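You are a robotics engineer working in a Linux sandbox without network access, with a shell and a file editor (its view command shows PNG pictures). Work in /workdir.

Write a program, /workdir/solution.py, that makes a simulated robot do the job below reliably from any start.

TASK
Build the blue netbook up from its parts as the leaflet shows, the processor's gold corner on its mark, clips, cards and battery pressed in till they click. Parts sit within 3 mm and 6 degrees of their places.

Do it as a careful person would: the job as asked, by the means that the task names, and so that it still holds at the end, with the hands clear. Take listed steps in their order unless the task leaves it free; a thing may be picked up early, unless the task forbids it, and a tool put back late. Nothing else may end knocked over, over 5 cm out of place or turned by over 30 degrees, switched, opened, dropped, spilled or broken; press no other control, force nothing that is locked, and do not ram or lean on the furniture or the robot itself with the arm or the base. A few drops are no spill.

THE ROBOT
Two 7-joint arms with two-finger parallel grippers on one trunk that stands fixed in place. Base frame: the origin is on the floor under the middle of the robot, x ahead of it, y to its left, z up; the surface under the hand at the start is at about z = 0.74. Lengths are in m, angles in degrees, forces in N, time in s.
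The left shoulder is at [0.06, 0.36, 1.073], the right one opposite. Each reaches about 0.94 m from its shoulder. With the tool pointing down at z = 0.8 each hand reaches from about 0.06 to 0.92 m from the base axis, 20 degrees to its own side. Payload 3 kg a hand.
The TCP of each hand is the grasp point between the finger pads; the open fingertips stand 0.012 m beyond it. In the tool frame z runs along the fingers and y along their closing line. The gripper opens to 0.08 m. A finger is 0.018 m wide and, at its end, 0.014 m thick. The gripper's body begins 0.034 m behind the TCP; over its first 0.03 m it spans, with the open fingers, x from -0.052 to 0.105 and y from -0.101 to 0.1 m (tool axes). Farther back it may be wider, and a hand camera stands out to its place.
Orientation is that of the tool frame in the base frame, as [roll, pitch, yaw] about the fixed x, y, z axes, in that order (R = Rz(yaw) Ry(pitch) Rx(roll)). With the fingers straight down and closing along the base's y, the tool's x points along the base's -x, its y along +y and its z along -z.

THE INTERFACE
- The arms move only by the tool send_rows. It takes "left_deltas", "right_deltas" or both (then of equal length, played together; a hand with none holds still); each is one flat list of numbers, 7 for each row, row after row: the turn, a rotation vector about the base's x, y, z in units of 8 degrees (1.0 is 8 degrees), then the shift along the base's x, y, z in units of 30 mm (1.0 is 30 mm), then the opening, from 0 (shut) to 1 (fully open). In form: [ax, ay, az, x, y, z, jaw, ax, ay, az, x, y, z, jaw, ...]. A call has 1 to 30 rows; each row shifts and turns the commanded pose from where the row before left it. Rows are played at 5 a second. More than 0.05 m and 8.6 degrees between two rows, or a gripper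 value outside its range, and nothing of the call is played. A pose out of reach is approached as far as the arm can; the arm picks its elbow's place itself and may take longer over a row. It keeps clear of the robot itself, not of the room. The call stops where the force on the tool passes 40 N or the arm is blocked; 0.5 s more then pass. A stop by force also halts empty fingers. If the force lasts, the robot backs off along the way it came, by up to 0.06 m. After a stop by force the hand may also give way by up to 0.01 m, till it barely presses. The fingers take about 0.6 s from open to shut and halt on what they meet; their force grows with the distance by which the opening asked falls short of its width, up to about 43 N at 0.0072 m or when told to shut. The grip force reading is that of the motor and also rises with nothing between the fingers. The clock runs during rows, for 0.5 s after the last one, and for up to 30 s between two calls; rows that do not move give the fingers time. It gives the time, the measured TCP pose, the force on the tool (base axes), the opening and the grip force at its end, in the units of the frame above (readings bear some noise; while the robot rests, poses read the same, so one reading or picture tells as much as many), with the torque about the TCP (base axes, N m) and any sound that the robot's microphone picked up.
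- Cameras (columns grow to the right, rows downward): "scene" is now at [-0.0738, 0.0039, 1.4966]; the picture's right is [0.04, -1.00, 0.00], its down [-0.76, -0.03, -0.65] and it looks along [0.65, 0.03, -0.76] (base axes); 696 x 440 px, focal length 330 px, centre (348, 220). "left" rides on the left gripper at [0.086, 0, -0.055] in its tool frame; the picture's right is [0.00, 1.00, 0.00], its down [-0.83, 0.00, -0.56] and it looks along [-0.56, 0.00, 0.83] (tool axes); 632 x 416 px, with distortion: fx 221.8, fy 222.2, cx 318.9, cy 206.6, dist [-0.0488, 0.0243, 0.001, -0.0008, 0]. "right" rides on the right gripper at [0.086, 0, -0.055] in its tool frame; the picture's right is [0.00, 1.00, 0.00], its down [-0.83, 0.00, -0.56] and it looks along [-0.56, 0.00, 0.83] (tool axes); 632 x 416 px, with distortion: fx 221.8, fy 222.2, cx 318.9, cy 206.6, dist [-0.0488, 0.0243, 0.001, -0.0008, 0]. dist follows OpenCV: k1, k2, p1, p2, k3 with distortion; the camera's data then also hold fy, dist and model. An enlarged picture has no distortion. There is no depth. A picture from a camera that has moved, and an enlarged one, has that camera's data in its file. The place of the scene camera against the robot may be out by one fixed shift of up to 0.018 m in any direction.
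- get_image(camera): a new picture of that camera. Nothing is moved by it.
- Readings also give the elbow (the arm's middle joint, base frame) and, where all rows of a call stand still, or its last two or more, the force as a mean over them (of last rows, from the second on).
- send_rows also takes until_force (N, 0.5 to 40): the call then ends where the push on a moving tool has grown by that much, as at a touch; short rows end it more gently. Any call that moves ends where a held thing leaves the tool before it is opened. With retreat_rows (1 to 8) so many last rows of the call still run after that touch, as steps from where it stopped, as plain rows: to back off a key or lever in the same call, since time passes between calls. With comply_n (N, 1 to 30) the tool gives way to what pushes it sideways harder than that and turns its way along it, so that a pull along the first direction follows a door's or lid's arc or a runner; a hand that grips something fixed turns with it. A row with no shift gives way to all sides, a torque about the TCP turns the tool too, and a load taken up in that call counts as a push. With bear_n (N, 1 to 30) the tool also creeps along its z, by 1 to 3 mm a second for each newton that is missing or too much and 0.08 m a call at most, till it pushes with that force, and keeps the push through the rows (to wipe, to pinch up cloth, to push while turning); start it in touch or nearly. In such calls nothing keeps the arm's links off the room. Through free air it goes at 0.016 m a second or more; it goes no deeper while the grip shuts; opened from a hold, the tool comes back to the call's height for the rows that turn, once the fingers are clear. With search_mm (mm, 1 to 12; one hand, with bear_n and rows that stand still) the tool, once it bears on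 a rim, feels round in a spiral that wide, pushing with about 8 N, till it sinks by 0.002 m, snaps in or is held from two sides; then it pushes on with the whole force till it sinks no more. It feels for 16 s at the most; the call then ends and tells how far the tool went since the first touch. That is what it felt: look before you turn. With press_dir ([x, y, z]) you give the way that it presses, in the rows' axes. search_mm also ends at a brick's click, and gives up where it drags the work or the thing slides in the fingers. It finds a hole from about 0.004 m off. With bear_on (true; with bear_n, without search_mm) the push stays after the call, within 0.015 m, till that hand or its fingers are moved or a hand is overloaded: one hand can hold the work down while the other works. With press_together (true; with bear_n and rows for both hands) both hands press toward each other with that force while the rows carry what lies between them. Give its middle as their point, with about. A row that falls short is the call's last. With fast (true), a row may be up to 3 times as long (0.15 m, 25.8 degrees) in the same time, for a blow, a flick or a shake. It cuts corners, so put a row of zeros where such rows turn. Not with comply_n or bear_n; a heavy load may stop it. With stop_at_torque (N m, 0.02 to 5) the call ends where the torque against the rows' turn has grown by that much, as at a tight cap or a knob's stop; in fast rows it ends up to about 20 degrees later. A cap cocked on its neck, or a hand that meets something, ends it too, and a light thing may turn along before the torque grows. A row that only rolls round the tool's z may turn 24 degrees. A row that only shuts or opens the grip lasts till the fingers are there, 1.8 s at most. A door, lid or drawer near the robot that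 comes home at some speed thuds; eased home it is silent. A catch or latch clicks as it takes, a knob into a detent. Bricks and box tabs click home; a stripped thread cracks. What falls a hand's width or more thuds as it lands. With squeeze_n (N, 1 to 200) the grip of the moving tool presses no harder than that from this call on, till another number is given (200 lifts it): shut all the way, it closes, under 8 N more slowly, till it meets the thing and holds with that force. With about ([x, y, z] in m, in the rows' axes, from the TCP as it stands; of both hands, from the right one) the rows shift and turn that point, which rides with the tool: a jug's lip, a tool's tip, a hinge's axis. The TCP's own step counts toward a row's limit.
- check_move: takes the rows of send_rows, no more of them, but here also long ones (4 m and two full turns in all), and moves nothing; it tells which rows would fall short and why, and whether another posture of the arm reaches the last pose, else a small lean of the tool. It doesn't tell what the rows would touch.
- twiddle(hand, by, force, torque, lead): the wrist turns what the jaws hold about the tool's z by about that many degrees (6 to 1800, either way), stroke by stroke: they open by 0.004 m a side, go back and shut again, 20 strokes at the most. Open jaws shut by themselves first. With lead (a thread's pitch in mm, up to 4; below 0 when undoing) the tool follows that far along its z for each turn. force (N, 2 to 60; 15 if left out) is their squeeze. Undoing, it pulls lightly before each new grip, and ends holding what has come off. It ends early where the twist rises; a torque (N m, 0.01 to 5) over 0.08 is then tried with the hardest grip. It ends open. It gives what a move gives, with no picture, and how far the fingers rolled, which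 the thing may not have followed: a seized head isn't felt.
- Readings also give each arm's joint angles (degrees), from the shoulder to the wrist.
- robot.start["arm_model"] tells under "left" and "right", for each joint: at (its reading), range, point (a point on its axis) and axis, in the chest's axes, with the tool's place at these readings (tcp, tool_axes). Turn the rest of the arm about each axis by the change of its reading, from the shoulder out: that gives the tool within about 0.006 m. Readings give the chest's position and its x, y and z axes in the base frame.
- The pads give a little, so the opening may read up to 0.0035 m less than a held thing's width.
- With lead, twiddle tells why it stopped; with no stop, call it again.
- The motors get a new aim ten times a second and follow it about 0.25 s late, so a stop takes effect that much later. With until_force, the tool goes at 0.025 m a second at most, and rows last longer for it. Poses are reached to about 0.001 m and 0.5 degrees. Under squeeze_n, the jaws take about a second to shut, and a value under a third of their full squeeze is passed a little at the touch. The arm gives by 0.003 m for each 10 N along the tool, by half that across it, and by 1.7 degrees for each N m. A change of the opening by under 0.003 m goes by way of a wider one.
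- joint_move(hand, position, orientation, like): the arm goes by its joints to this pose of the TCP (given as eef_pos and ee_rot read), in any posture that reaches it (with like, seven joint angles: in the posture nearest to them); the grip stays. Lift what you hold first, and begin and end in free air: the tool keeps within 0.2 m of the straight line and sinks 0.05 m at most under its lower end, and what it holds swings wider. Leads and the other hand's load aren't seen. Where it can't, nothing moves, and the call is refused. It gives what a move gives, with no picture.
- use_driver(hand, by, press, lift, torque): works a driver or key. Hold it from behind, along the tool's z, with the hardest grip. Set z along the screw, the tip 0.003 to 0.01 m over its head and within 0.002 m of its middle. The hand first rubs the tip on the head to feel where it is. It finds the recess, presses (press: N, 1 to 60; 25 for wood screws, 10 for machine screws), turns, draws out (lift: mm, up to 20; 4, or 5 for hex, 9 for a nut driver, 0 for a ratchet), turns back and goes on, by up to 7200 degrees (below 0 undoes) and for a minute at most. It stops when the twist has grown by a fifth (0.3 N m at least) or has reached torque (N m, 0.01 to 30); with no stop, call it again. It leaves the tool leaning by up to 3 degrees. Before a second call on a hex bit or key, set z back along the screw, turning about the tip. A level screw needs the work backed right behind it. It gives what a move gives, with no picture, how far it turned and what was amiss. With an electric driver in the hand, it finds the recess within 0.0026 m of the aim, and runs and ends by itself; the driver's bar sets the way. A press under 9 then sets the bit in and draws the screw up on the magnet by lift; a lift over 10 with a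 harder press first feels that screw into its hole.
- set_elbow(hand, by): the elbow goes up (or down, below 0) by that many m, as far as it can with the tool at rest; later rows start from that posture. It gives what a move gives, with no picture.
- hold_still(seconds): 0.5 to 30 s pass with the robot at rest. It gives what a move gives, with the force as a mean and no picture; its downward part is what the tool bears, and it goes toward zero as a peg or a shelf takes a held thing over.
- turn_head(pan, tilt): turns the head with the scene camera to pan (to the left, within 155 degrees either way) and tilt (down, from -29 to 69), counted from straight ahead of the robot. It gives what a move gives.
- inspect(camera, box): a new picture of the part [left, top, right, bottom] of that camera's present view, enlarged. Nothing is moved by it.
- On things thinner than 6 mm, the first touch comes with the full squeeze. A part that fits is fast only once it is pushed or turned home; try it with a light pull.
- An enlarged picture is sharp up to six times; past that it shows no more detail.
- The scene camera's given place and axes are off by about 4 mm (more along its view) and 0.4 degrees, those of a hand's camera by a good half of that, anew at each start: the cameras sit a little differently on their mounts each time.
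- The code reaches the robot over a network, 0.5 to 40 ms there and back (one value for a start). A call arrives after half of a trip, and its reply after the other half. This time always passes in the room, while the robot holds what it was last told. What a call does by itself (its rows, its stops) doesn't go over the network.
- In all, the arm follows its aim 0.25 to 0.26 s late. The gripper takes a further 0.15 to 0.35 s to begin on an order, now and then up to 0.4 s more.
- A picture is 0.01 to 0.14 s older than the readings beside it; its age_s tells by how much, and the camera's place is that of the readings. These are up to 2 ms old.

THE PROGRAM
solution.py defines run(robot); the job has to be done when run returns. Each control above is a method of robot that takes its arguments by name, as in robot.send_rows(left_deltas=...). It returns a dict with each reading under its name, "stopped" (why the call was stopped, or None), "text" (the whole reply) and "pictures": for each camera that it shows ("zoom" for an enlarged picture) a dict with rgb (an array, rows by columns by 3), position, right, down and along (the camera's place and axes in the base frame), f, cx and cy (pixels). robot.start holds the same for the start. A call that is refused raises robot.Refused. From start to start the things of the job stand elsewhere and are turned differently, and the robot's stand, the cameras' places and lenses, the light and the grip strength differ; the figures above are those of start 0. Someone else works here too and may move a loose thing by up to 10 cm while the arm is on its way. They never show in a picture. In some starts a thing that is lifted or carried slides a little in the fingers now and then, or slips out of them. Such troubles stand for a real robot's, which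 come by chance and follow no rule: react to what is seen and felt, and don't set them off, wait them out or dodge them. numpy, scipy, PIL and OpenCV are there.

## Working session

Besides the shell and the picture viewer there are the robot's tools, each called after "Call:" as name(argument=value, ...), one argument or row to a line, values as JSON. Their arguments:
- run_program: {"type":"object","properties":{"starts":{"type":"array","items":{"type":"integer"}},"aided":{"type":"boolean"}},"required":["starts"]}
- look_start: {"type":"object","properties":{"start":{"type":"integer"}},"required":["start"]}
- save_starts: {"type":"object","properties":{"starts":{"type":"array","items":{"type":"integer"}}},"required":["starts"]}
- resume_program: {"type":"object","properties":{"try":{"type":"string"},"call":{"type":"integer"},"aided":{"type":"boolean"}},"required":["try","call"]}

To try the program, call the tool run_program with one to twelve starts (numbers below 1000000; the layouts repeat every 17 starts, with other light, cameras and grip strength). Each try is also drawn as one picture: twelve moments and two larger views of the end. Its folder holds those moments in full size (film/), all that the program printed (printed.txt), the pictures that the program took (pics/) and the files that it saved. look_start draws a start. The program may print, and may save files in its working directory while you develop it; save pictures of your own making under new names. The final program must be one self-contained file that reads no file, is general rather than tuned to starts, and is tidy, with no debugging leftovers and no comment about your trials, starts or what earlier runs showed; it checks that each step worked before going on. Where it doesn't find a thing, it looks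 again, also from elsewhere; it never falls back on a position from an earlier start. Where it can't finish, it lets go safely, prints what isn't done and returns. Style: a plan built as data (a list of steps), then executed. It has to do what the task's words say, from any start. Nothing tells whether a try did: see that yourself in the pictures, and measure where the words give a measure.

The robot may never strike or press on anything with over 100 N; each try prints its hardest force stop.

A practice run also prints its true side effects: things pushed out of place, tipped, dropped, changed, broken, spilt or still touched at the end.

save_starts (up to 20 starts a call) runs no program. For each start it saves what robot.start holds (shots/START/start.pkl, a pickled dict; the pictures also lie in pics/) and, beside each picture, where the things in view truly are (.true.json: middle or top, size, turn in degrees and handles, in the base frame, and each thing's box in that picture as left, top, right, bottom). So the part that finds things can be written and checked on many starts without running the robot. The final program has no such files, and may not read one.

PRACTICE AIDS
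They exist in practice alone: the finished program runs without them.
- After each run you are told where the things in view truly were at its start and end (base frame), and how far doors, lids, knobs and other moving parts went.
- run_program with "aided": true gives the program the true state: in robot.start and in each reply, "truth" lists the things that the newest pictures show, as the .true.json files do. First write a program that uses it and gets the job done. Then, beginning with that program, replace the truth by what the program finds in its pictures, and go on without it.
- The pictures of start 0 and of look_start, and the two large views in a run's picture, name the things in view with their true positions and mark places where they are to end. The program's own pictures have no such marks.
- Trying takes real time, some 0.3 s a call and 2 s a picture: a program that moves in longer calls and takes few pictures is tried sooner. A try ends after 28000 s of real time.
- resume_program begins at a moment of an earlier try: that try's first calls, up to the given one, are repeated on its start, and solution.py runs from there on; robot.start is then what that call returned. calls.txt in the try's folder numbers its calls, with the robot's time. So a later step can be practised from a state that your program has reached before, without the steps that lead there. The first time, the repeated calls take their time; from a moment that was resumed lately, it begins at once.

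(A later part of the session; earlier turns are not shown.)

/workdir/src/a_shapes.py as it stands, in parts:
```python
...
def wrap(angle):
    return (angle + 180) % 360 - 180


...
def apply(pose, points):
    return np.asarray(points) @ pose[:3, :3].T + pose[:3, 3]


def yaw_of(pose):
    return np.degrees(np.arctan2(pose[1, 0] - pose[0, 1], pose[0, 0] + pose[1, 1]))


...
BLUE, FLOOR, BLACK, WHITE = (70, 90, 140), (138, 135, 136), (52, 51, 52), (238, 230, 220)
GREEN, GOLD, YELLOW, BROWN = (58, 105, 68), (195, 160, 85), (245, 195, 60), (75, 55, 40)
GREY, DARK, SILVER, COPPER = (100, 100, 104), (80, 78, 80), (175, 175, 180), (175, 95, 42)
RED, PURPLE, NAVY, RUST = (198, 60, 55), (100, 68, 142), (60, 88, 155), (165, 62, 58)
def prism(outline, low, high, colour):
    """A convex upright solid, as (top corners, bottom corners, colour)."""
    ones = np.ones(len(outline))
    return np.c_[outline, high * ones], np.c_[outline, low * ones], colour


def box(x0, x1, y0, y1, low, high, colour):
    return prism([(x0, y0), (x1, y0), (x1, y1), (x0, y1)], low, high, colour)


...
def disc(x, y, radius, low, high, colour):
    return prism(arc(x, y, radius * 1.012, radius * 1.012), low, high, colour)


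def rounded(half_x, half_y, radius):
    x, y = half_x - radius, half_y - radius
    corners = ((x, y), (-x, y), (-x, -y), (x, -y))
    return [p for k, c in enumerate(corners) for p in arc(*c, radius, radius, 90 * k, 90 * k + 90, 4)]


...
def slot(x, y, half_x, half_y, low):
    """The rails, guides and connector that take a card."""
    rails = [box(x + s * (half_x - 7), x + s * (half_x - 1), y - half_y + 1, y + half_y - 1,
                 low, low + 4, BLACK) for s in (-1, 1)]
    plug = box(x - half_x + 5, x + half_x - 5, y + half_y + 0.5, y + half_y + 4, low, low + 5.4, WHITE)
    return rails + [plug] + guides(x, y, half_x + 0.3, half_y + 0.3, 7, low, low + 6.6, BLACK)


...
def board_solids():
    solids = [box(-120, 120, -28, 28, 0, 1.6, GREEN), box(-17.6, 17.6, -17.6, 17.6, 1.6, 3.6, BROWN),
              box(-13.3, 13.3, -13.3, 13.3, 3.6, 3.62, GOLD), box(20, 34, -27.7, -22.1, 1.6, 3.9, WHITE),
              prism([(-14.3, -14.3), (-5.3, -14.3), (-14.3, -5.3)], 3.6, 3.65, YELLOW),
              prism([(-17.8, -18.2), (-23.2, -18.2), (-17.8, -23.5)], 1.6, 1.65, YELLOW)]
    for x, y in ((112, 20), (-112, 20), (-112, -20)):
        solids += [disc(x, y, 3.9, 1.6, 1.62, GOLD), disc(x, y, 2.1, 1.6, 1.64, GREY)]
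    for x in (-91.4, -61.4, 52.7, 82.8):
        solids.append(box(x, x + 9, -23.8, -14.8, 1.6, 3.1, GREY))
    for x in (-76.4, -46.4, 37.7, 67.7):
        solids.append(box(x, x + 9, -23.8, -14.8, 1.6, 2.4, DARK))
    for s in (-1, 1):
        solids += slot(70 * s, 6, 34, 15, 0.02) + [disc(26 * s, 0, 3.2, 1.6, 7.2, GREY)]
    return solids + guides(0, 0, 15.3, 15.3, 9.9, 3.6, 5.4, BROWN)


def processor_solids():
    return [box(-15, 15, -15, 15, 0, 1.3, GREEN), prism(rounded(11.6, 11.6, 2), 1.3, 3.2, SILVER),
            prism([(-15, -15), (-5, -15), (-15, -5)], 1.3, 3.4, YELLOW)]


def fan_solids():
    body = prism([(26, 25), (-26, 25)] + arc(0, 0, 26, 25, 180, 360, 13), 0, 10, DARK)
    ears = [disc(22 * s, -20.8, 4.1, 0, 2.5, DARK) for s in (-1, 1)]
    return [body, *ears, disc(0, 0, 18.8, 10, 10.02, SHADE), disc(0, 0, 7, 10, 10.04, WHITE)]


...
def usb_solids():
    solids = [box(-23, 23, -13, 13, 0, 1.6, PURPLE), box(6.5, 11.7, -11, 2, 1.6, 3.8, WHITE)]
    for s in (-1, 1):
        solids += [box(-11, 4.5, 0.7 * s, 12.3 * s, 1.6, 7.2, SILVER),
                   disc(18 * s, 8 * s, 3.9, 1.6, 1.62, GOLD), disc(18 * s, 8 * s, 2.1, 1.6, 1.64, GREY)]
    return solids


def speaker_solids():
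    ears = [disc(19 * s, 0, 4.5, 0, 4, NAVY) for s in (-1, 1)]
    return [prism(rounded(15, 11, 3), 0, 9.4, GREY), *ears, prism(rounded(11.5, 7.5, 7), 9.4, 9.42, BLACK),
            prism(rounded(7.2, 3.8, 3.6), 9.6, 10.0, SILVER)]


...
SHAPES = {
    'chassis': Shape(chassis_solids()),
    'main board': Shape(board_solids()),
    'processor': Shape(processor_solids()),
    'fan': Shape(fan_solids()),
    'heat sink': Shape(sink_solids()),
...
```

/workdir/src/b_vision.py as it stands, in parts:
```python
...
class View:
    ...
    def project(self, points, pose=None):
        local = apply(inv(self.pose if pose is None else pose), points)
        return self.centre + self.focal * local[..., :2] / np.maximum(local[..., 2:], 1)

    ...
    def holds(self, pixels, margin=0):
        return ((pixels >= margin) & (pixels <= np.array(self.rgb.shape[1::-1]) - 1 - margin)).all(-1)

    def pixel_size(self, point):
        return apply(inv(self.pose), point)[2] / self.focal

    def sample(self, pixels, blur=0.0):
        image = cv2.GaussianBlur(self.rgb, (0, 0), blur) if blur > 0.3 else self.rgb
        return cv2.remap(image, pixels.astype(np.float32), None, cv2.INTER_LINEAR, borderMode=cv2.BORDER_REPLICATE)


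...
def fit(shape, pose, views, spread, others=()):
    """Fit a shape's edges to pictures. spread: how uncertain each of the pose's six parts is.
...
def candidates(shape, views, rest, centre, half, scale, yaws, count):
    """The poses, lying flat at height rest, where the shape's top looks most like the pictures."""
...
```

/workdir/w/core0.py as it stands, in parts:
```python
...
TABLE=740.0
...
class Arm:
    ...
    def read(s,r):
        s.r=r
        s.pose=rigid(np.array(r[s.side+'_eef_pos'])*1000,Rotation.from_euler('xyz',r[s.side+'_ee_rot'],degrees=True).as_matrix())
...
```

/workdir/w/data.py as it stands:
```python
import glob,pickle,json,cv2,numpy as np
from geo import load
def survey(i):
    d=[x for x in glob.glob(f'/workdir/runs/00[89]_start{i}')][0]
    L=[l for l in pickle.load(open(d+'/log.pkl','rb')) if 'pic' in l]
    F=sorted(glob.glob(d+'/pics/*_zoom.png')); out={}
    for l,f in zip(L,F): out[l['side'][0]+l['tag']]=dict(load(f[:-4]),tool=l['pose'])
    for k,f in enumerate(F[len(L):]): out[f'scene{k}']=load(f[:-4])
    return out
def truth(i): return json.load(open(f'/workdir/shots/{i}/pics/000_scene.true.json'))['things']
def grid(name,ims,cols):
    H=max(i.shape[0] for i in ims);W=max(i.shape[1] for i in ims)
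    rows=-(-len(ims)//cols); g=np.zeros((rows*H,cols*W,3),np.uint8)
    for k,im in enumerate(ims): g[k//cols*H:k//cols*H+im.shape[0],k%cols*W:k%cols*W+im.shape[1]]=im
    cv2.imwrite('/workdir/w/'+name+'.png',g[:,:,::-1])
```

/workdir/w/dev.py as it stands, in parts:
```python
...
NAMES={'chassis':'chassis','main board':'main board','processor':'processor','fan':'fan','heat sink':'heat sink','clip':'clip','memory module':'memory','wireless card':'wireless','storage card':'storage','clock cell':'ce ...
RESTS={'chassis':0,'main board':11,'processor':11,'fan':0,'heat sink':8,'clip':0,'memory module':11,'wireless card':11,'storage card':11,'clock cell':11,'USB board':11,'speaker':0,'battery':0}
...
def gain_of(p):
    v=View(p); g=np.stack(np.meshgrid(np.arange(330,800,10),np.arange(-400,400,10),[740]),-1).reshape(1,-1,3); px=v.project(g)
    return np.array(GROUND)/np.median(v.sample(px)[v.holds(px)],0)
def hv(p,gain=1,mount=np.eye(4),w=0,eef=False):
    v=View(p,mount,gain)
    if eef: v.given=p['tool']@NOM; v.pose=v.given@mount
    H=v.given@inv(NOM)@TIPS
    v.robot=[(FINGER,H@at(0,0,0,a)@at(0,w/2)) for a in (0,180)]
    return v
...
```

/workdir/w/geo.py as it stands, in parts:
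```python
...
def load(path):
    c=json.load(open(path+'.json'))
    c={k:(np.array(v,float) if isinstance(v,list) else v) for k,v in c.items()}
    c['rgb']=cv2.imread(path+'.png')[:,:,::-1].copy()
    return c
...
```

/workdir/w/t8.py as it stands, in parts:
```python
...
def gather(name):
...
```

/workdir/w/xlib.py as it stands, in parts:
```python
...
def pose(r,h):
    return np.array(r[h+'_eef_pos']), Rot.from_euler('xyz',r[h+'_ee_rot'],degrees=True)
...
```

```bash
cd /workdir && python3 - <<'E'
s=open('src/a_shapes.py').read()
s=s.replace("disc(22 * s, -20.8, 4.1, 0, 2.5, DARK)","disc(22 * s, -20.8, 4.6, 0, 3.4, DARK)")
s=s.replace("disc(0, 0, 7, 10, 10.04, WHITE)","disc(0, 0, 6.9, 10, 10.04, WHITE)")
s=s.replace("disc(19 * s, 0, 4.5, 0, 4, NAVY)","disc(19 * s, 0, 4.7, 0, 4.4, NAVY)")
s=s.replace("""0, 9.4, GREY), *ears, prism(rounded(11.5, 7.5, 7), 9.4, 9.42, BLACK),
            prism(rounded(7.2, 3.8, 3.6), 9.6, 10.0, SILVER)]""","""0, 9.5, DARK), *ears, prism(rounded(11.7, 7.7, 7), 9.5, 9.8, BLACK),
            prism(rounded(7.3, 3.8, 3.6), 9.8, 10.05, SILVER)]""")
s=s.replace("box(6.5, 11.7, -11, 2, 1.6, 3.8, WHITE)","box(7, 12, -11, 2, 1.6, 3.3, WHITE)")
s=s.replace("box(-11, 4.5, 0.7 * s, 12.3 * s, 1.6, 7.2, SILVER)","box(-11.1, 4.1, 0.7 * s, 12.2 * s, 1.6, 6.9, SILVER)")
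s=s.replace("disc(18 * s, 8 * s, 2.1, 1.6, 1.64, GREY)","disc(18 * s, 8 * s, 2.2, 1.6, 1.64, BLACK)")
s=s.replace("1.6, 2.4, DARK))","1.6, 2.4, BLACK))")
s=s.replace("box(-17.6, 17.6, -17.6, 17.6, 1.6, 3.6, BROWN)","box(-18, 18, -18, 18, 1.6, 3.6, BROWN)")
s=s.replace("box(-13.3, 13.3, -13.3, 13.3, 3.6, 3.62, GOLD)","box(-13.3, 13.3, -13.3, 13.3, 3.6, 3.85, GOLD)").replace("(-14.3, -5.3)], 3.6, 3.65, YELLOW)","(-14.3, -5.3)], 3.6, 3.9, YELLOW)")
s=s.replace("disc(26 * s, 0, 3.2, 1.6, 7.2, GREY)","disc(26 * s, 0, 3.2, 1.6, 7.0, GREY)")
s=s.replace("low, low + 5.4, WHITE)","low, low + 5, WHITE)")
s=s.replace("prism(rounded(11.6, 11.6, 2), 1.3, 3.2, SILVER)","prism(rounded(11.4, 11.4, 2), 1.3, 3.0, SILVER)")
open('src/a_shapes.py','w').write(s)
E
cd w && cat > t10.py <<'E'
from dev import *
import pickle
C=pickle.load(open('cal.pkl','rb'))
COUNT={'fan':2,'clip':2,'memory module':2,'speaker':2}
def views(i):
    S=survey(i); out=[]
    for h in 'lr':
        g=gain_of(S[h+'wide450_0'])
        out+=[hv(S[h+k],g,C[i,h],eef=True) for k in ('half450_0','half450_1','half640_0','half640_1')]
    return out
if __name__=='__main__':
  for i in map(int,sys.argv[1:]):
    V=views(i); T=truth(i); line=[]; t0=time.time()
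    for name,shape in SHAPES.items():
        n=COUNT.get(name,1); scale=float(np.clip(shape.radius/20,1.2,4)); yaws=[0] if name in('clip','clock cell') else np.arange(0,360,10 if shape.radius<50 else 5)
        cs=candidates(shape,V,740+RESTS[name],(640,0),(300,520),scale,yaws,n+2)
        tr=[t for t in T if NAMES[name] in t['name']]; s=''
        for p,sc in cs:
            m=apply(p,shape.middle); ok=[t for t in tr if norm(np.array(t['centre'][:2])*1000-m[:2])<15]
            s+=' %d'%(100*sc)+(('*' if abs(wrap(ok[0]['yaw']-yaw_of(p)))<15 or len(yaws)==1 else '~') if ok else '')
        line.append(NAMES[name][:5]+s)
    print(i,' |'.join(line),'%.0fs'%(time.time()-t0),flush=True)
E
(python3 t10.py 0 1 2 3 4 5 6 7 8 > o1.txt &  python3 t10.py 9 10 11 12 13 14 15 16 > o2.txt; wait); cat o1.txt o2.txt
```

```text
0 chass 47* 37 34 |main  86* 54 50 |proce 63* 42 41 |fan 84~ 79~ 62 57 |heat  81* 71 66 |clip 94* 93* 79 79 |memor 80* 74* 50 44 |wirel 89* 65 60 |stora 78* 59 58 |cell 95* 84 84 |usb 80* 37 37 |speak 73~ 58~ 53 50 |batte 80 60 60 35s
1 chass 47* 30 29 |main  86* 46 45 |proce 69* 42 42 |fan 87~ 83* 64 62 |heat  85* 71 59 |clip 91* 90* 85 84 |memor 80* 80* 53 50 |wirel 87* 69 57 |stora 82* 59 54 |cell 96* 80 80 |usb 70* 39 38 |speak 65~ 60* 54 49 |batte 60 60 55 37s
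2 chass 47* 42 35 |main  81* 48 47 |proce 58* 45 42 |fan 82* 79* 60 54 |heat  87* 71 58 |clip 93* 93 87 85 |memor 87* 84* 54 50 |wirel 84* 68 54 |stora 85* 54 53 |cell 96* 77 75 |usb 77* 41 38 |speak 69~ 57~ 54 53 |batte 59 58 58 35s
3 chass 44* 35 35 |main  85* 46 41 |proce 69* 43 42 |fan 84* 84~ 63 61 |heat  84* 71 58 |clip 96* 89* 86 84 |memor 88* 85* 53 50 |wirel 90* 59 58 |stora 79* 56 55 |cell 97* 80 80 |usb 82* 39 39 |speak 69~ 66~ 54 49 |batte 74 60 59 36s
4 chass 49* 35 27 |main  79* 46 42 |proce 65* 46 43 |fan 81* 80~ 64 59 |heat  85* 71 66 |clip 93* 93* 82 79 |memor 91* 90* 54 48 |wirel 88* 68 57 |stora 89* 57 55 |cell 95* 82 80 |usb 61* 45 40 |speak 71~ 67~ 53 50 |batte 73 61 55 39s
5 chass 41 41* 37 |main  78* 48 45 |proce 54* 47 45 |fan 85* 82~ 61 59 |heat  86* 71 58 |clip 93* 90* 86 85 |memor 87* 84* 54 53 |wirel 88* 68 57 |stora 81* 58 56 |cell 97* 84 81 |usb 72* 43 40 |speak 75~ 74* 55 52 |batte 79 63 57 39s
6 chass 44* 40 31 |main  64* 48 40 |proce 76* 45 41 |fan 86* 84* 62 55 |heat  81* 53 52 |clip 95* 94* 83 83 |memor 90* 85* 51 51 |wirel 89* 71 54 |stora 89* 58 56 |cell 97* 85 76 |usb 72* 39 39 |speak 69* 62* 51 48 |batte 83 60 58 38s
7 chass 45* 33 31 |main  87* 49 48 |proce 67* 41 41 |fan 85* 84~ 64 56 |heat  79* 59 52 |clip 94* 93* 87 86 |memor 91* 85* 53 52 |wirel 89* 70 55 |stora 81* 55 55 |cell 97* 80 78 |usb 77* 43 40 |speak 68~ 54 54 53 |batte 70 59 58 37s
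8 chass 57* 30 29 |main  87* 48 46 |proce 67* 42 42 |fan 86~ 81~ 56 52 |heat  85* 70 65 |clip 91* 90* 80 77 |memor 83* 82* 50 44 |wirel 86* 64 59 |stora 74* 57 57 |cell 97* 82 80 |usb 75* 40 39 |speak 63~ 55 55 50 |batte 81 61 60 33s
9 chass 34* 30 28 |main  88* 53 50 |proce 65* 45 44 |fan 86~ 77~ 65 57 |heat  63* 49 47 |clip 92* 90* 87 86 |memor 90* 89* 54 53 |wirel 88* 68 57 |stora 87* 65 57 |cell 97* 84 82 |usb 75* 41 38 |speak 73* 66~ 55 49 |batte 80 59 58 35s
10 chass 48* 35 34 |main  81* 52 50 |proce 77* 43 42 |fan 82~ 81~ 64 57 |heat  70* 50 50 |clip 94* 92* 87 87 |memor 83* 78~ 54 51 |wirel 86* 70 54 |stora 85* 65 60 |cell 97* 81 76 |usb 70* 40 40 |speak 63~ 59~ 53 49 |batte 77 57 56 35s
11 chass 47* 39 29 |main  86* 57 51 |proce 66* 44 43 |fan 85* 78~ 64 59 |heat  87* 71 66 |clip 94* 89* 80 80 |memor 82* 80* 53 49 |wirel 83* 71 60 |stora 79* 62 58 |cell 94* 78 78 |usb 64* 39 38 |speak 70* 56* 55 53 |batte 83 62 59 35s
12 chass 49* 43 35 |main  90* 50 47 |proce 73* 42 42 |fan 80~ 79~ 63 56 |heat  85* 70 57 |clip 95* 90* 87 85 |memor 88* 82* 53 51 |wirel 81* 67 59 |stora 89* 53 53 |cell 96* 81 80 |usb 67* 38 38 |speak 74~ 68* 52 50 |batte 77 64 60 36s
13 chass 43* 35 29 |main  88* 48 45 |proce 72* 42 41 |fan 83* 83~ 61 59 |heat  86* 57 52 |clip 95* 94* 88 87 |memor 81* 80* 53 52 |wirel 87* 66 57 |stora 81* 58 55 |cell 97* 80 76 |usb 73* 40 40 |speak 72~ 69~ 51 49 |batte 75 60 59 39s
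14 chass 55* 36 34 |main  81* 49 49 |proce 75* 44 43 |fan 84~ 80~ 65 62 |heat  74* 55 49 |clip 94* 91* 87 86 |memor 89* 87* 58 53 |wirel 87* 69 58 |stora 88* 59 57 |cell 97* 82 82 |usb 67* 42 38 |speak 72~ 65* 54 54 |batte 64 58 58 40s
15 chass 38* 35 29 |main  77* 48 48 |proce 75* 43 43 |fan 83~ 81~ 67 60 |heat  81* 50 48 |clip 93* 93* 88 87 |memor 85* 84* 54 50 |wirel 84* 70 55 |stora 85* 57 56 |cell 97* 80 79 |usb 68* 43 38 |speak 65* 61~ 52 51 |batte 59 59 58 37s
16 chass 43* 41 27 |main  89* 44 42 |proce 65* 44 43 |fan 86* 84~ 65 60 |heat  87* 71 52 |clip 94* 88* 85 84 |memor 82* 82* 52 51 |wirel 90* 68 56 |stora 80* 59 56 |cell 94* 85 80 |usb 60* 42 38 |speak 69* 55~ 50 50 |batte 79 58 58 37s
```

```bash
cd /workdir && cat >> src/b_vision.py <<'E'


def relief(first, second):
    """The points that stand out from the table, from two pictures taken side by side at one height."""
    eye, base = first.pose[:3, 3], second.pose[:3, 3] - first.pose[:3, 3]
    frame, scale = at(eye[0] + 120, eye[1], TABLE, np.degrees(np.arctan2(base[1], base[0]))), 1.5
    steps = np.arange(-600, 600, scale)
    plane = apply(frame, np.stack([*np.meshgrid(steps, steps), np.zeros((len(steps),) * 2)], -1))
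    pixels = [view.project(plane) for view in (first, second)]
    grey = [np.uint8(np.clip(view.sample(p).mean(-1) * 0.8, 0, 255)) for view, p in zip((first, second), pixels)]
    matcher = cv2.StereoSGBM_create(-64, 80, 7, 300, 2500, 1, 31, 15, 200, 1)
    shift = -matcher.compute(*grey) / 16
    columns, rows = np.meshgrid(*[np.arange(len(steps), dtype=np.float32)] * 2)
    a = np.float32(grey[0])
    b = cv2.remap(np.float32(grey[1]), columns + np.float32(shift), rows, cv2.INTER_LINEAR)
    a, b = (cv2.Sobel(cv2.GaussianBlur(image, (0, 0), 1), -1, 1, 0) / 8 for image in (a, b))
    aa, bb, ab = (cv2.blur(product, (7, 7)) for product in (a * a, b * b, a * b))
    sure = (shift < 64) & (np.abs(a) > 2.5) & (2 * ab > 0.9 * (aa + bb))
    sure &= first.holds(pixels[0], 8) & (pixels[0][..., 1] < 255) & second.holds(pixels[1], 8)
    rise = shift[sure] * scale / (norm(base) + shift[sure] * scale)
    return plane[sure] + (eye - plane[sure]) * rise[:, None]
E
cd w && cat > t11.py <<'E'
from dev import *
import pickle
C=pickle.load(open('cal.pkl','rb'))
def cloud(i):
    S=survey(i); out=[]
    for h in 'lr':
        g=gain_of(S[h+'wide450_0'])
        for x in (450,640):
            out.append(relief(*[hv(S[f'{h}wide{x}_{k}'],g,C[i,h],eef=True) for k in (0,1)]))
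    return np.vstack(out)
def draw(P,k=.5):
    im=np.zeros((int(800*k),int(1400*k),3),np.uint8); P=P[np.argsort(P[:,2])]
    r=((1100-P[:,0])*k).astype(int); c=((700-P[:,1])*k).astype(int); ok=(r>=0)&(r<im.shape[0])&(c>=0)&(c<im.shape[1])
    h=P[ok,2]-740; col=cv2.applyColorMap(np.uint8(np.clip(np.sqrt(np.clip(h,0,None)/200)*255,0,255))[:,None],cv2.COLORMAP_JET)[:,0,::-1]; col[h<12]=70
    im[r[ok],c[ok]]=col; return im
if __name__=='__main__':
    ims=[]
    for i in map(int,sys.argv[1:]):
        t=time.time(); P=cloud(i); print(len(P),time.time()-t); ims.append(draw(P))
    grid('a',ims,2)
E
python3 t11.py 0 2 4 7 8 10
```

```text
131350 2.1587166786193848
131161 2.0756301879882812
131482 2.0447778701782227
145575 2.236952781677246
134118 2.2667174339294434
127236 1.9966657161712646
```

View /workdir/w/a.png

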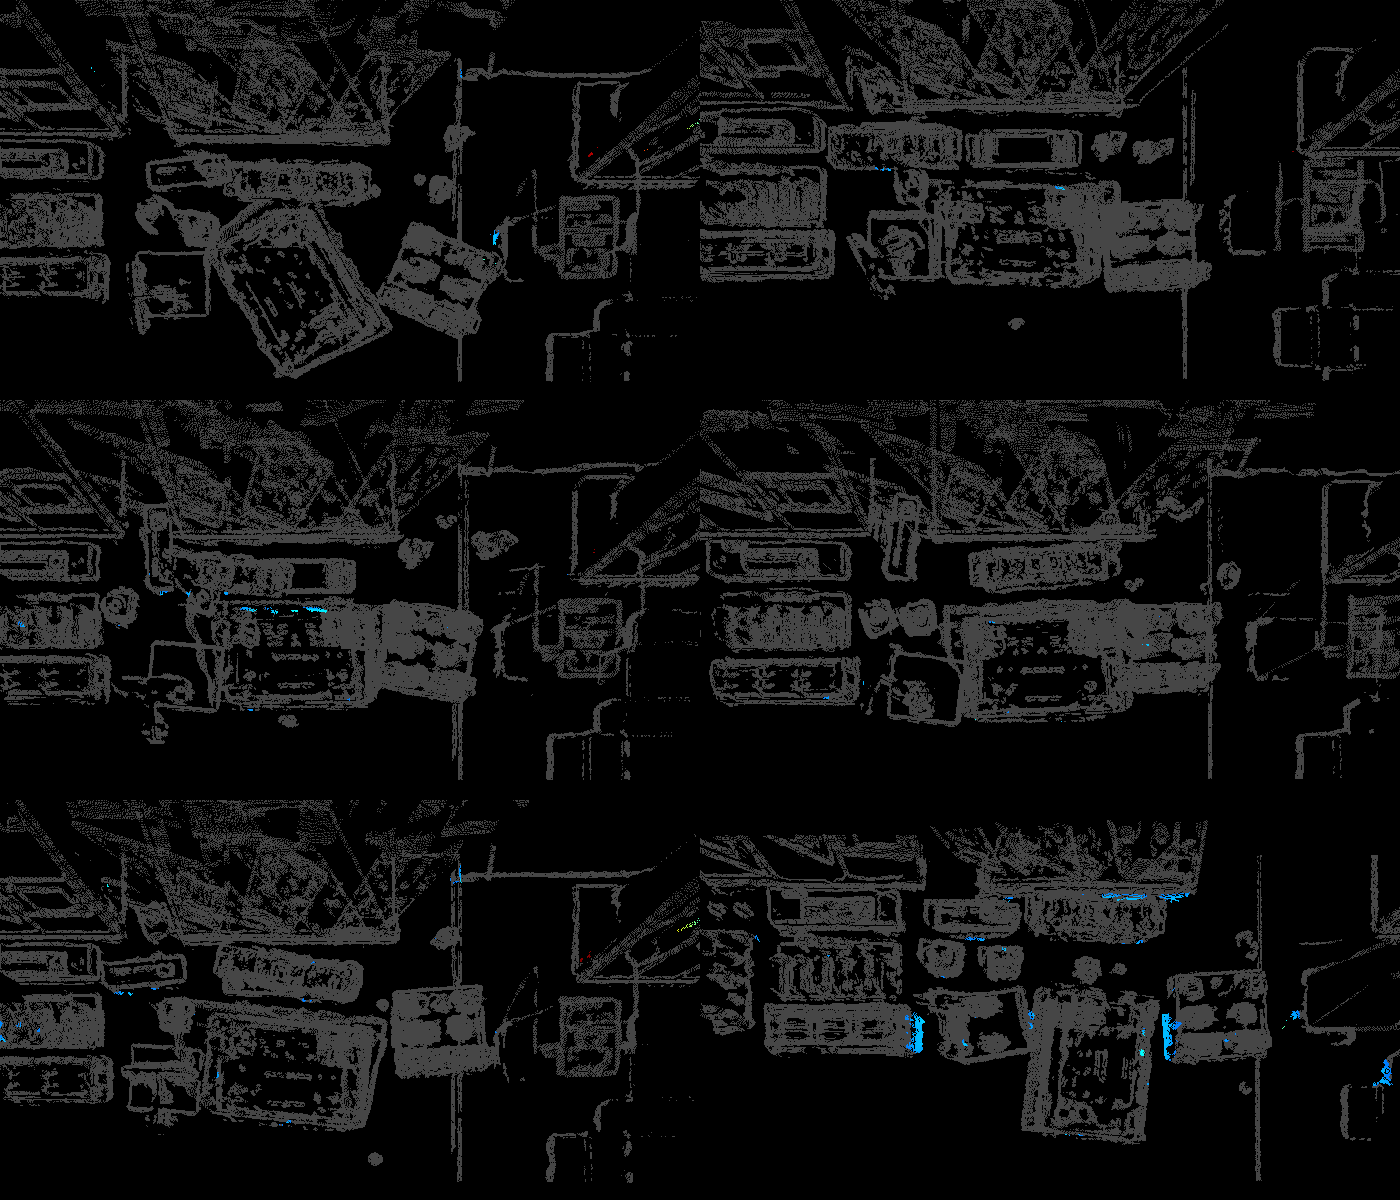

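```bash
cd /workdir && python3 - <<'E'
s=open('src/b_vision.py').read()
s=s.replace("StereoSGBM_create(-64, 80,","StereoSGBM_create(-8, 80,").replace("shift = -matcher.compute(*grey) / 16","shift = matcher.compute(*grey) / 16").replace("columns + np.float32(shift)","columns - np.float32(shift)").replace("sure = (shift < 64)","sure = (shift > -8)")
open('src/b_vision.py','w').write(s)
E
cd w; python3 t11.py 0 2 4 7 8 10
```

```text
137290 2.3132736682891846
135079 2.4848384857177734
137063 2.2173235416412354
149658 3.0958213806152344
139464 2.8513402938842773
129339 2.8520610332489014
```

View /workdir/w/a.png

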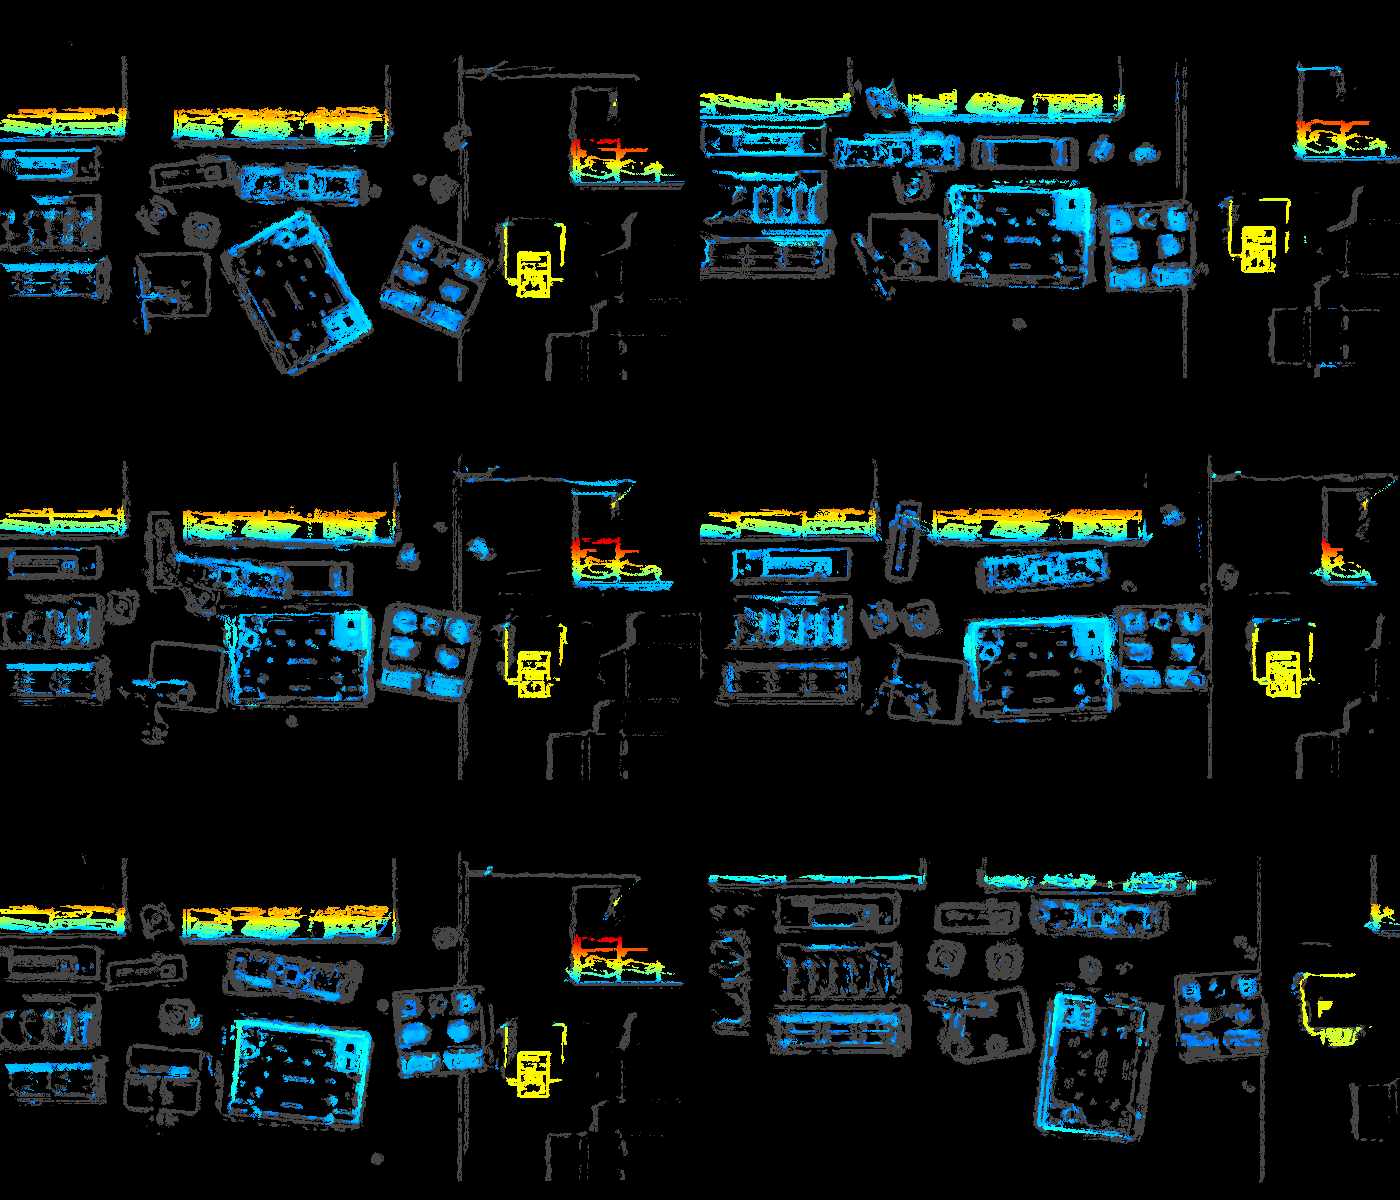

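```bash
cd /workdir && sed -i 's/at(eye\[0\] + 120, eye\[1\], TABLE/at(eye[0] + 250, eye[1], TABLE/; s/steps = np.arange(-600, 600, scale)/steps = np.arange(-650, 650, scale)/' src/b_vision.py && cd w && cat > t12.py <<'E'
from t10 import *
ALT={'chassis':2,'main board':2,'processor':4,'fan':4,'memory module':2,'wireless card':2,'storage card':2,'USB board':2,'battery':2,'speaker':1}
out=[]
for i in map(int,sys.argv[2:]):
    V=views(i); T=truth(i); line=[]; t0=time.time()
    for name,shape in SHAPES.items():
        n=COUNT.get(name,1); scale=float(np.clip(shape.radius/18,1.5,5)); rnd=name in('clip','clock cell'); yaws=[0] if rnd else np.arange(0,360,12 if shape.radius<50 else 5)
        cs=candidates(shape,V,740+RESTS[name],(640,0),(300,520),scale,yaws,n+2)
        tr=[t for t in T if NAMES[name] in t['name']]; s=''
        for p,sc in cs:
            m=apply(p,shape.middle); vs=sorted([v for v in V if v.holds(v.project(m),0)],key=lambda v:v.pixel_size(m)+.003*norm(v.project(m)-[316,207]))[:2]
            if not vs: continue
            k=ALT.get(name,1); sp=(scale+1,scale+1,1,.02,.02,.02 if rnd else 5 if shape.radius<50 else 2.5)
            if name in('heat sink','main board'): sp=(5,5,4,4,2,2.5)
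            r=sorted([fit(shape,p@at(*shape.middle[:2],0,360/k*j)@at(*-shape.middle[:2]),vs,sp) for j in range(k)],key=lambda x:-x[1]); p=r[0][0]; m=apply(p,shape.middle)
            ok=[t for t in tr if norm(np.array(t['centre'][:2])*1000-m[:2])<10]
            tag=(('*' if abs(wrap((ok[0]['yaw']-yaw_of(p))*(2 if name=='speaker' else 1)))<10 or rnd else '~') if ok else '')
            s+=' %d/%d'%(100*sc,100*r[0][1])+('/%d'%(100*r[1][1]) if k>1 and tag else '')+tag
            out.append((i,name,p,sc,r[0][1],tag))
        line.append(NAMES[name][:4]+s)
    print(i,' |'.join(line),'%.0fs'%(time.time()-t0),flush=True)
pickle.dump(out,open(sys.argv[1],'wb'))
E
export OMP_NUM_THREADS=1 OPENBLAS_NUM_THREADS=1; (python3 t12.py d1.pkl 0 1 2 3 4 5 6 7 8 > o1.txt &  python3 t12.py d2.pkl 9 10 11 12 13 14 15 16 > o2.txt; wait); python3 - <<'E'
import pickle,numpy as np
D=pickle.load(open('d1.pkl','rb'))+pickle.load(open('d2.pkl','rb'))
for n in dict.fromkeys(d[1] for d in D):
    f=lambda t:sorted((round(100*d[4]),round(100*d[3]),d[0]) for d in D if d[1]==n and d[5]==t)
    print(n,'true',len(f('*')),f('*')[:4],'| yaw',f('~'),'| false',f('')[-4:] if n!='battery' else f(''))
E
tail -n 2 o1.txt
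```

```text
chassis true 17 [(80, 58, 14), (82, 48, 1), (82, 48, 11), (82, 49, 10)] | yaw [] | false [(13, 32, 10), (14, 35, 14), (15, 33, 3), (21, 28, 8)]
main board true 17 [(75, 80, 15), (76, 83, 10), (76, 92, 12), (77, 78, 4)] | yaw [] | false [(37, 51, 6), (40, 50, 13), (41, 49, 15), (42, 52, 8)]
processor true 17 [(67, 59, 0), (78, 58, 9), (78, 72, 14), (81, 64, 16)] | yaw [] | false [(36, 41, 11), (44, 43, 12), (48, 45, 2), (53, 44, 16)]
fan true 32 [(74, 86, 6), (80, 86, 5), (81, 79, 2), (81, 84, 14)] | yaw [(50, 84, 0), (56, 79, 12)] | false [(39, 60, 11), (40, 58, 8), (42, 53, 8), (42, 59, 0)]
heat sink true 17 [(45, 64, 9), (58, 73, 14), (64, 69, 10), (66, 85, 4)] | yaw [] | false [(48, 62, 7), (49, 54, 16), (50, 58, 14), (52, 61, 12)]
clip true 33 [(84, 90, 5), (92, 94, 7), (95, 93, 9), (96, 95, 13)] | yaw [] | false [(69, 85, 9), (70, 81, 6), (71, 86, 7), (98, 92, 2)]
memory module true 34 [(74, 76, 0), (74, 76, 0), (74, 82, 1), (75, 83, 10)] | yaw [] | false [(50, 49, 11), (51, 45, 8), (51, 56, 14), (52, 50, 1)]
wireless card true 17 [(84, 85, 9), (85, 91, 5), (87, 85, 15), (87, 87, 7)] | yaw [] | false [(65, 73, 11), (66, 68, 16), (67, 69, 1), (67, 70, 5)]
storage card true 17 [(76, 87, 12), (78, 69, 8), (80, 86, 4), (82, 72, 3)] | yaw [] | false [(66, 63, 11), (67, 56, 5), (72, 58, 6), (72, 59, 14)]
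clock cell true 17 [(78, 96, 12), (82, 95, 0), (84, 97, 10), (86, 94, 16)] | yaw [] | false [(47, 76, 7), (51, 77, 15), (51, 80, 8), (54, 79, 4)]
USB board true 16 [(79, 64, 14), (79, 69, 6), (84, 72, 15), (85, 69, 7)] | yaw [(39, 62, 16)] | false [(31, 40, 11), (31, 40, 12), (31, 41, 8), (36, 41, 14)]
speaker true 32 [(77, 75, 5), (85, 75, 14), (85, 76, 5), (88, 61, 10)] | yaw [] | false [(30, 55, 12), (32, 53, 13), (33, 53, 16), (33, 58, 14)]
battery true 0 [] | yaw [] | false [(16, 63, 8), (17, 61, 1), (18, 60, 3), (21, 59, 10), (22, 60, 8), (22, 62, 4), (23, 61, 11), (24, 62, 0), (24, 63, 11), (30, 58, 10), (30, 60, 5), (30, 61, 7), (31, 61, 14), (32, 60, 16), (35, 60, 2), (36, 61, 2), (36, 63, 12), (37, 58, 4), (38, 61, 1), (38, 62, 9), (39, 58, 2), (39, 62, 13), (41, 61, 13), (41, 62, 15), (46, 60, 1), (46, 62, 14), (47, 60, 6), (47, 61, 7), (48, 63, 9), (48, 66, 5), (49, 60, 15), (50, 61, 0), (51, 65, 12), (52, 60, 3), (54, 59, 16), (55, 61, 6), (57, 60, 15), (63, 68, 14), (68, 69, 7), (80, 76, 4), (87, 83, 6), (88, 80, 5), (91, 78, 12), (93, 77, 13), (93, 80, 11), (95, 75, 3), (95, 78, 10), (95, 80, 9), (96, 79, 0), (96, 79, 16), (97, 82, 8)]
7 chas 48/84/34* 32/4 30/7 |main 87/81/49* 52/34 51/27 |proc 60/91/76* 42/21 41/20 |fan 85/84/63* 83/95/72* 64/28 57/37 |heat 78/70* 61/47 50/3 |clip 94/99* 93/92* 85/71 84/61 |memo 80/89/63* 78/94/54* 55/21 51/35 |wire 87/86/60* 70/61 55/43 |stor 77/86/60* 57/29 52/64 |cell 96/100* 77/45 76/47 |usb 69/84/61* 45/28 41/12 |spea 67/91* 57/19 55/27 54/24 |batt 68/67 61/47 61/29 50s
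8 chas 59/84/40* 30/6 27/21 |main 85/88/55* 52/41 50/27 |proc 63/90/76* 43/23 43/27 |fan 86/96/72* 80/96/82* 57/40 53/41 |heat 86/75* 69/17 64/12 |clip 90/99* 89/97* 79/40 78/66 |memo 85/92/61* 85/90/58* 53/33 45/51 |wire 87/90/53* 64/42 57/55 |stor 69/78/46* 58/45 56/49 |cell 97/88* 80/51 78/27 |usb 80/99/70* 40/31 40/12 |spea 62/94* 55/16 54/16 54/17 |batt 82/96 62/15 59/22 52s
```

```bash
cd /workdir/w && cat > t13.py <<'E'
from t8 import *
ims=[]
for name,k in (('main board',2),('wireless card',1),('clock cell',1)):
    obs=gather(name); obs.sort(key=lambda o:o[0].pixel_size(o[1][:3,3]))
    for v,p,_ in obs[:k]: ims.append(np.clip(v.rgb,0,255).astype(np.uint8))
grid('a',ims,2)
E
python3 t13.py; ls ../runs; cat ../runs/007*/printed.txt | head -40
```

```text
main board 4 0.81 [ 0.73 -0.27 -3.5 ] -91.7 -92.0 [  0.   0.   1. 751.]
wireless card 6 0.66 [ 0.15 -0.01 -0.19] -113.3 -113.0 [  0.   0.   1. 751.]
clock cell 7 0.73 [ 0.02  0.12 -0.2 ] -113.0 -113.0 [ -0.  -0.   1. 751.]
002_start0
003_start0
004_start0
005_start0
006_start0
007_start0
008_start0
008_start1
008_start2
008_start3
008_start4
008_start5
008_start6
008_start7
008_start8
009_start10
009_start11
009_start12
009_start13
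009_start14
009_start15
009_start16
009_start9
real 73.59924459457397 moves 37.033183574676514 pics 32.61322021484375
```

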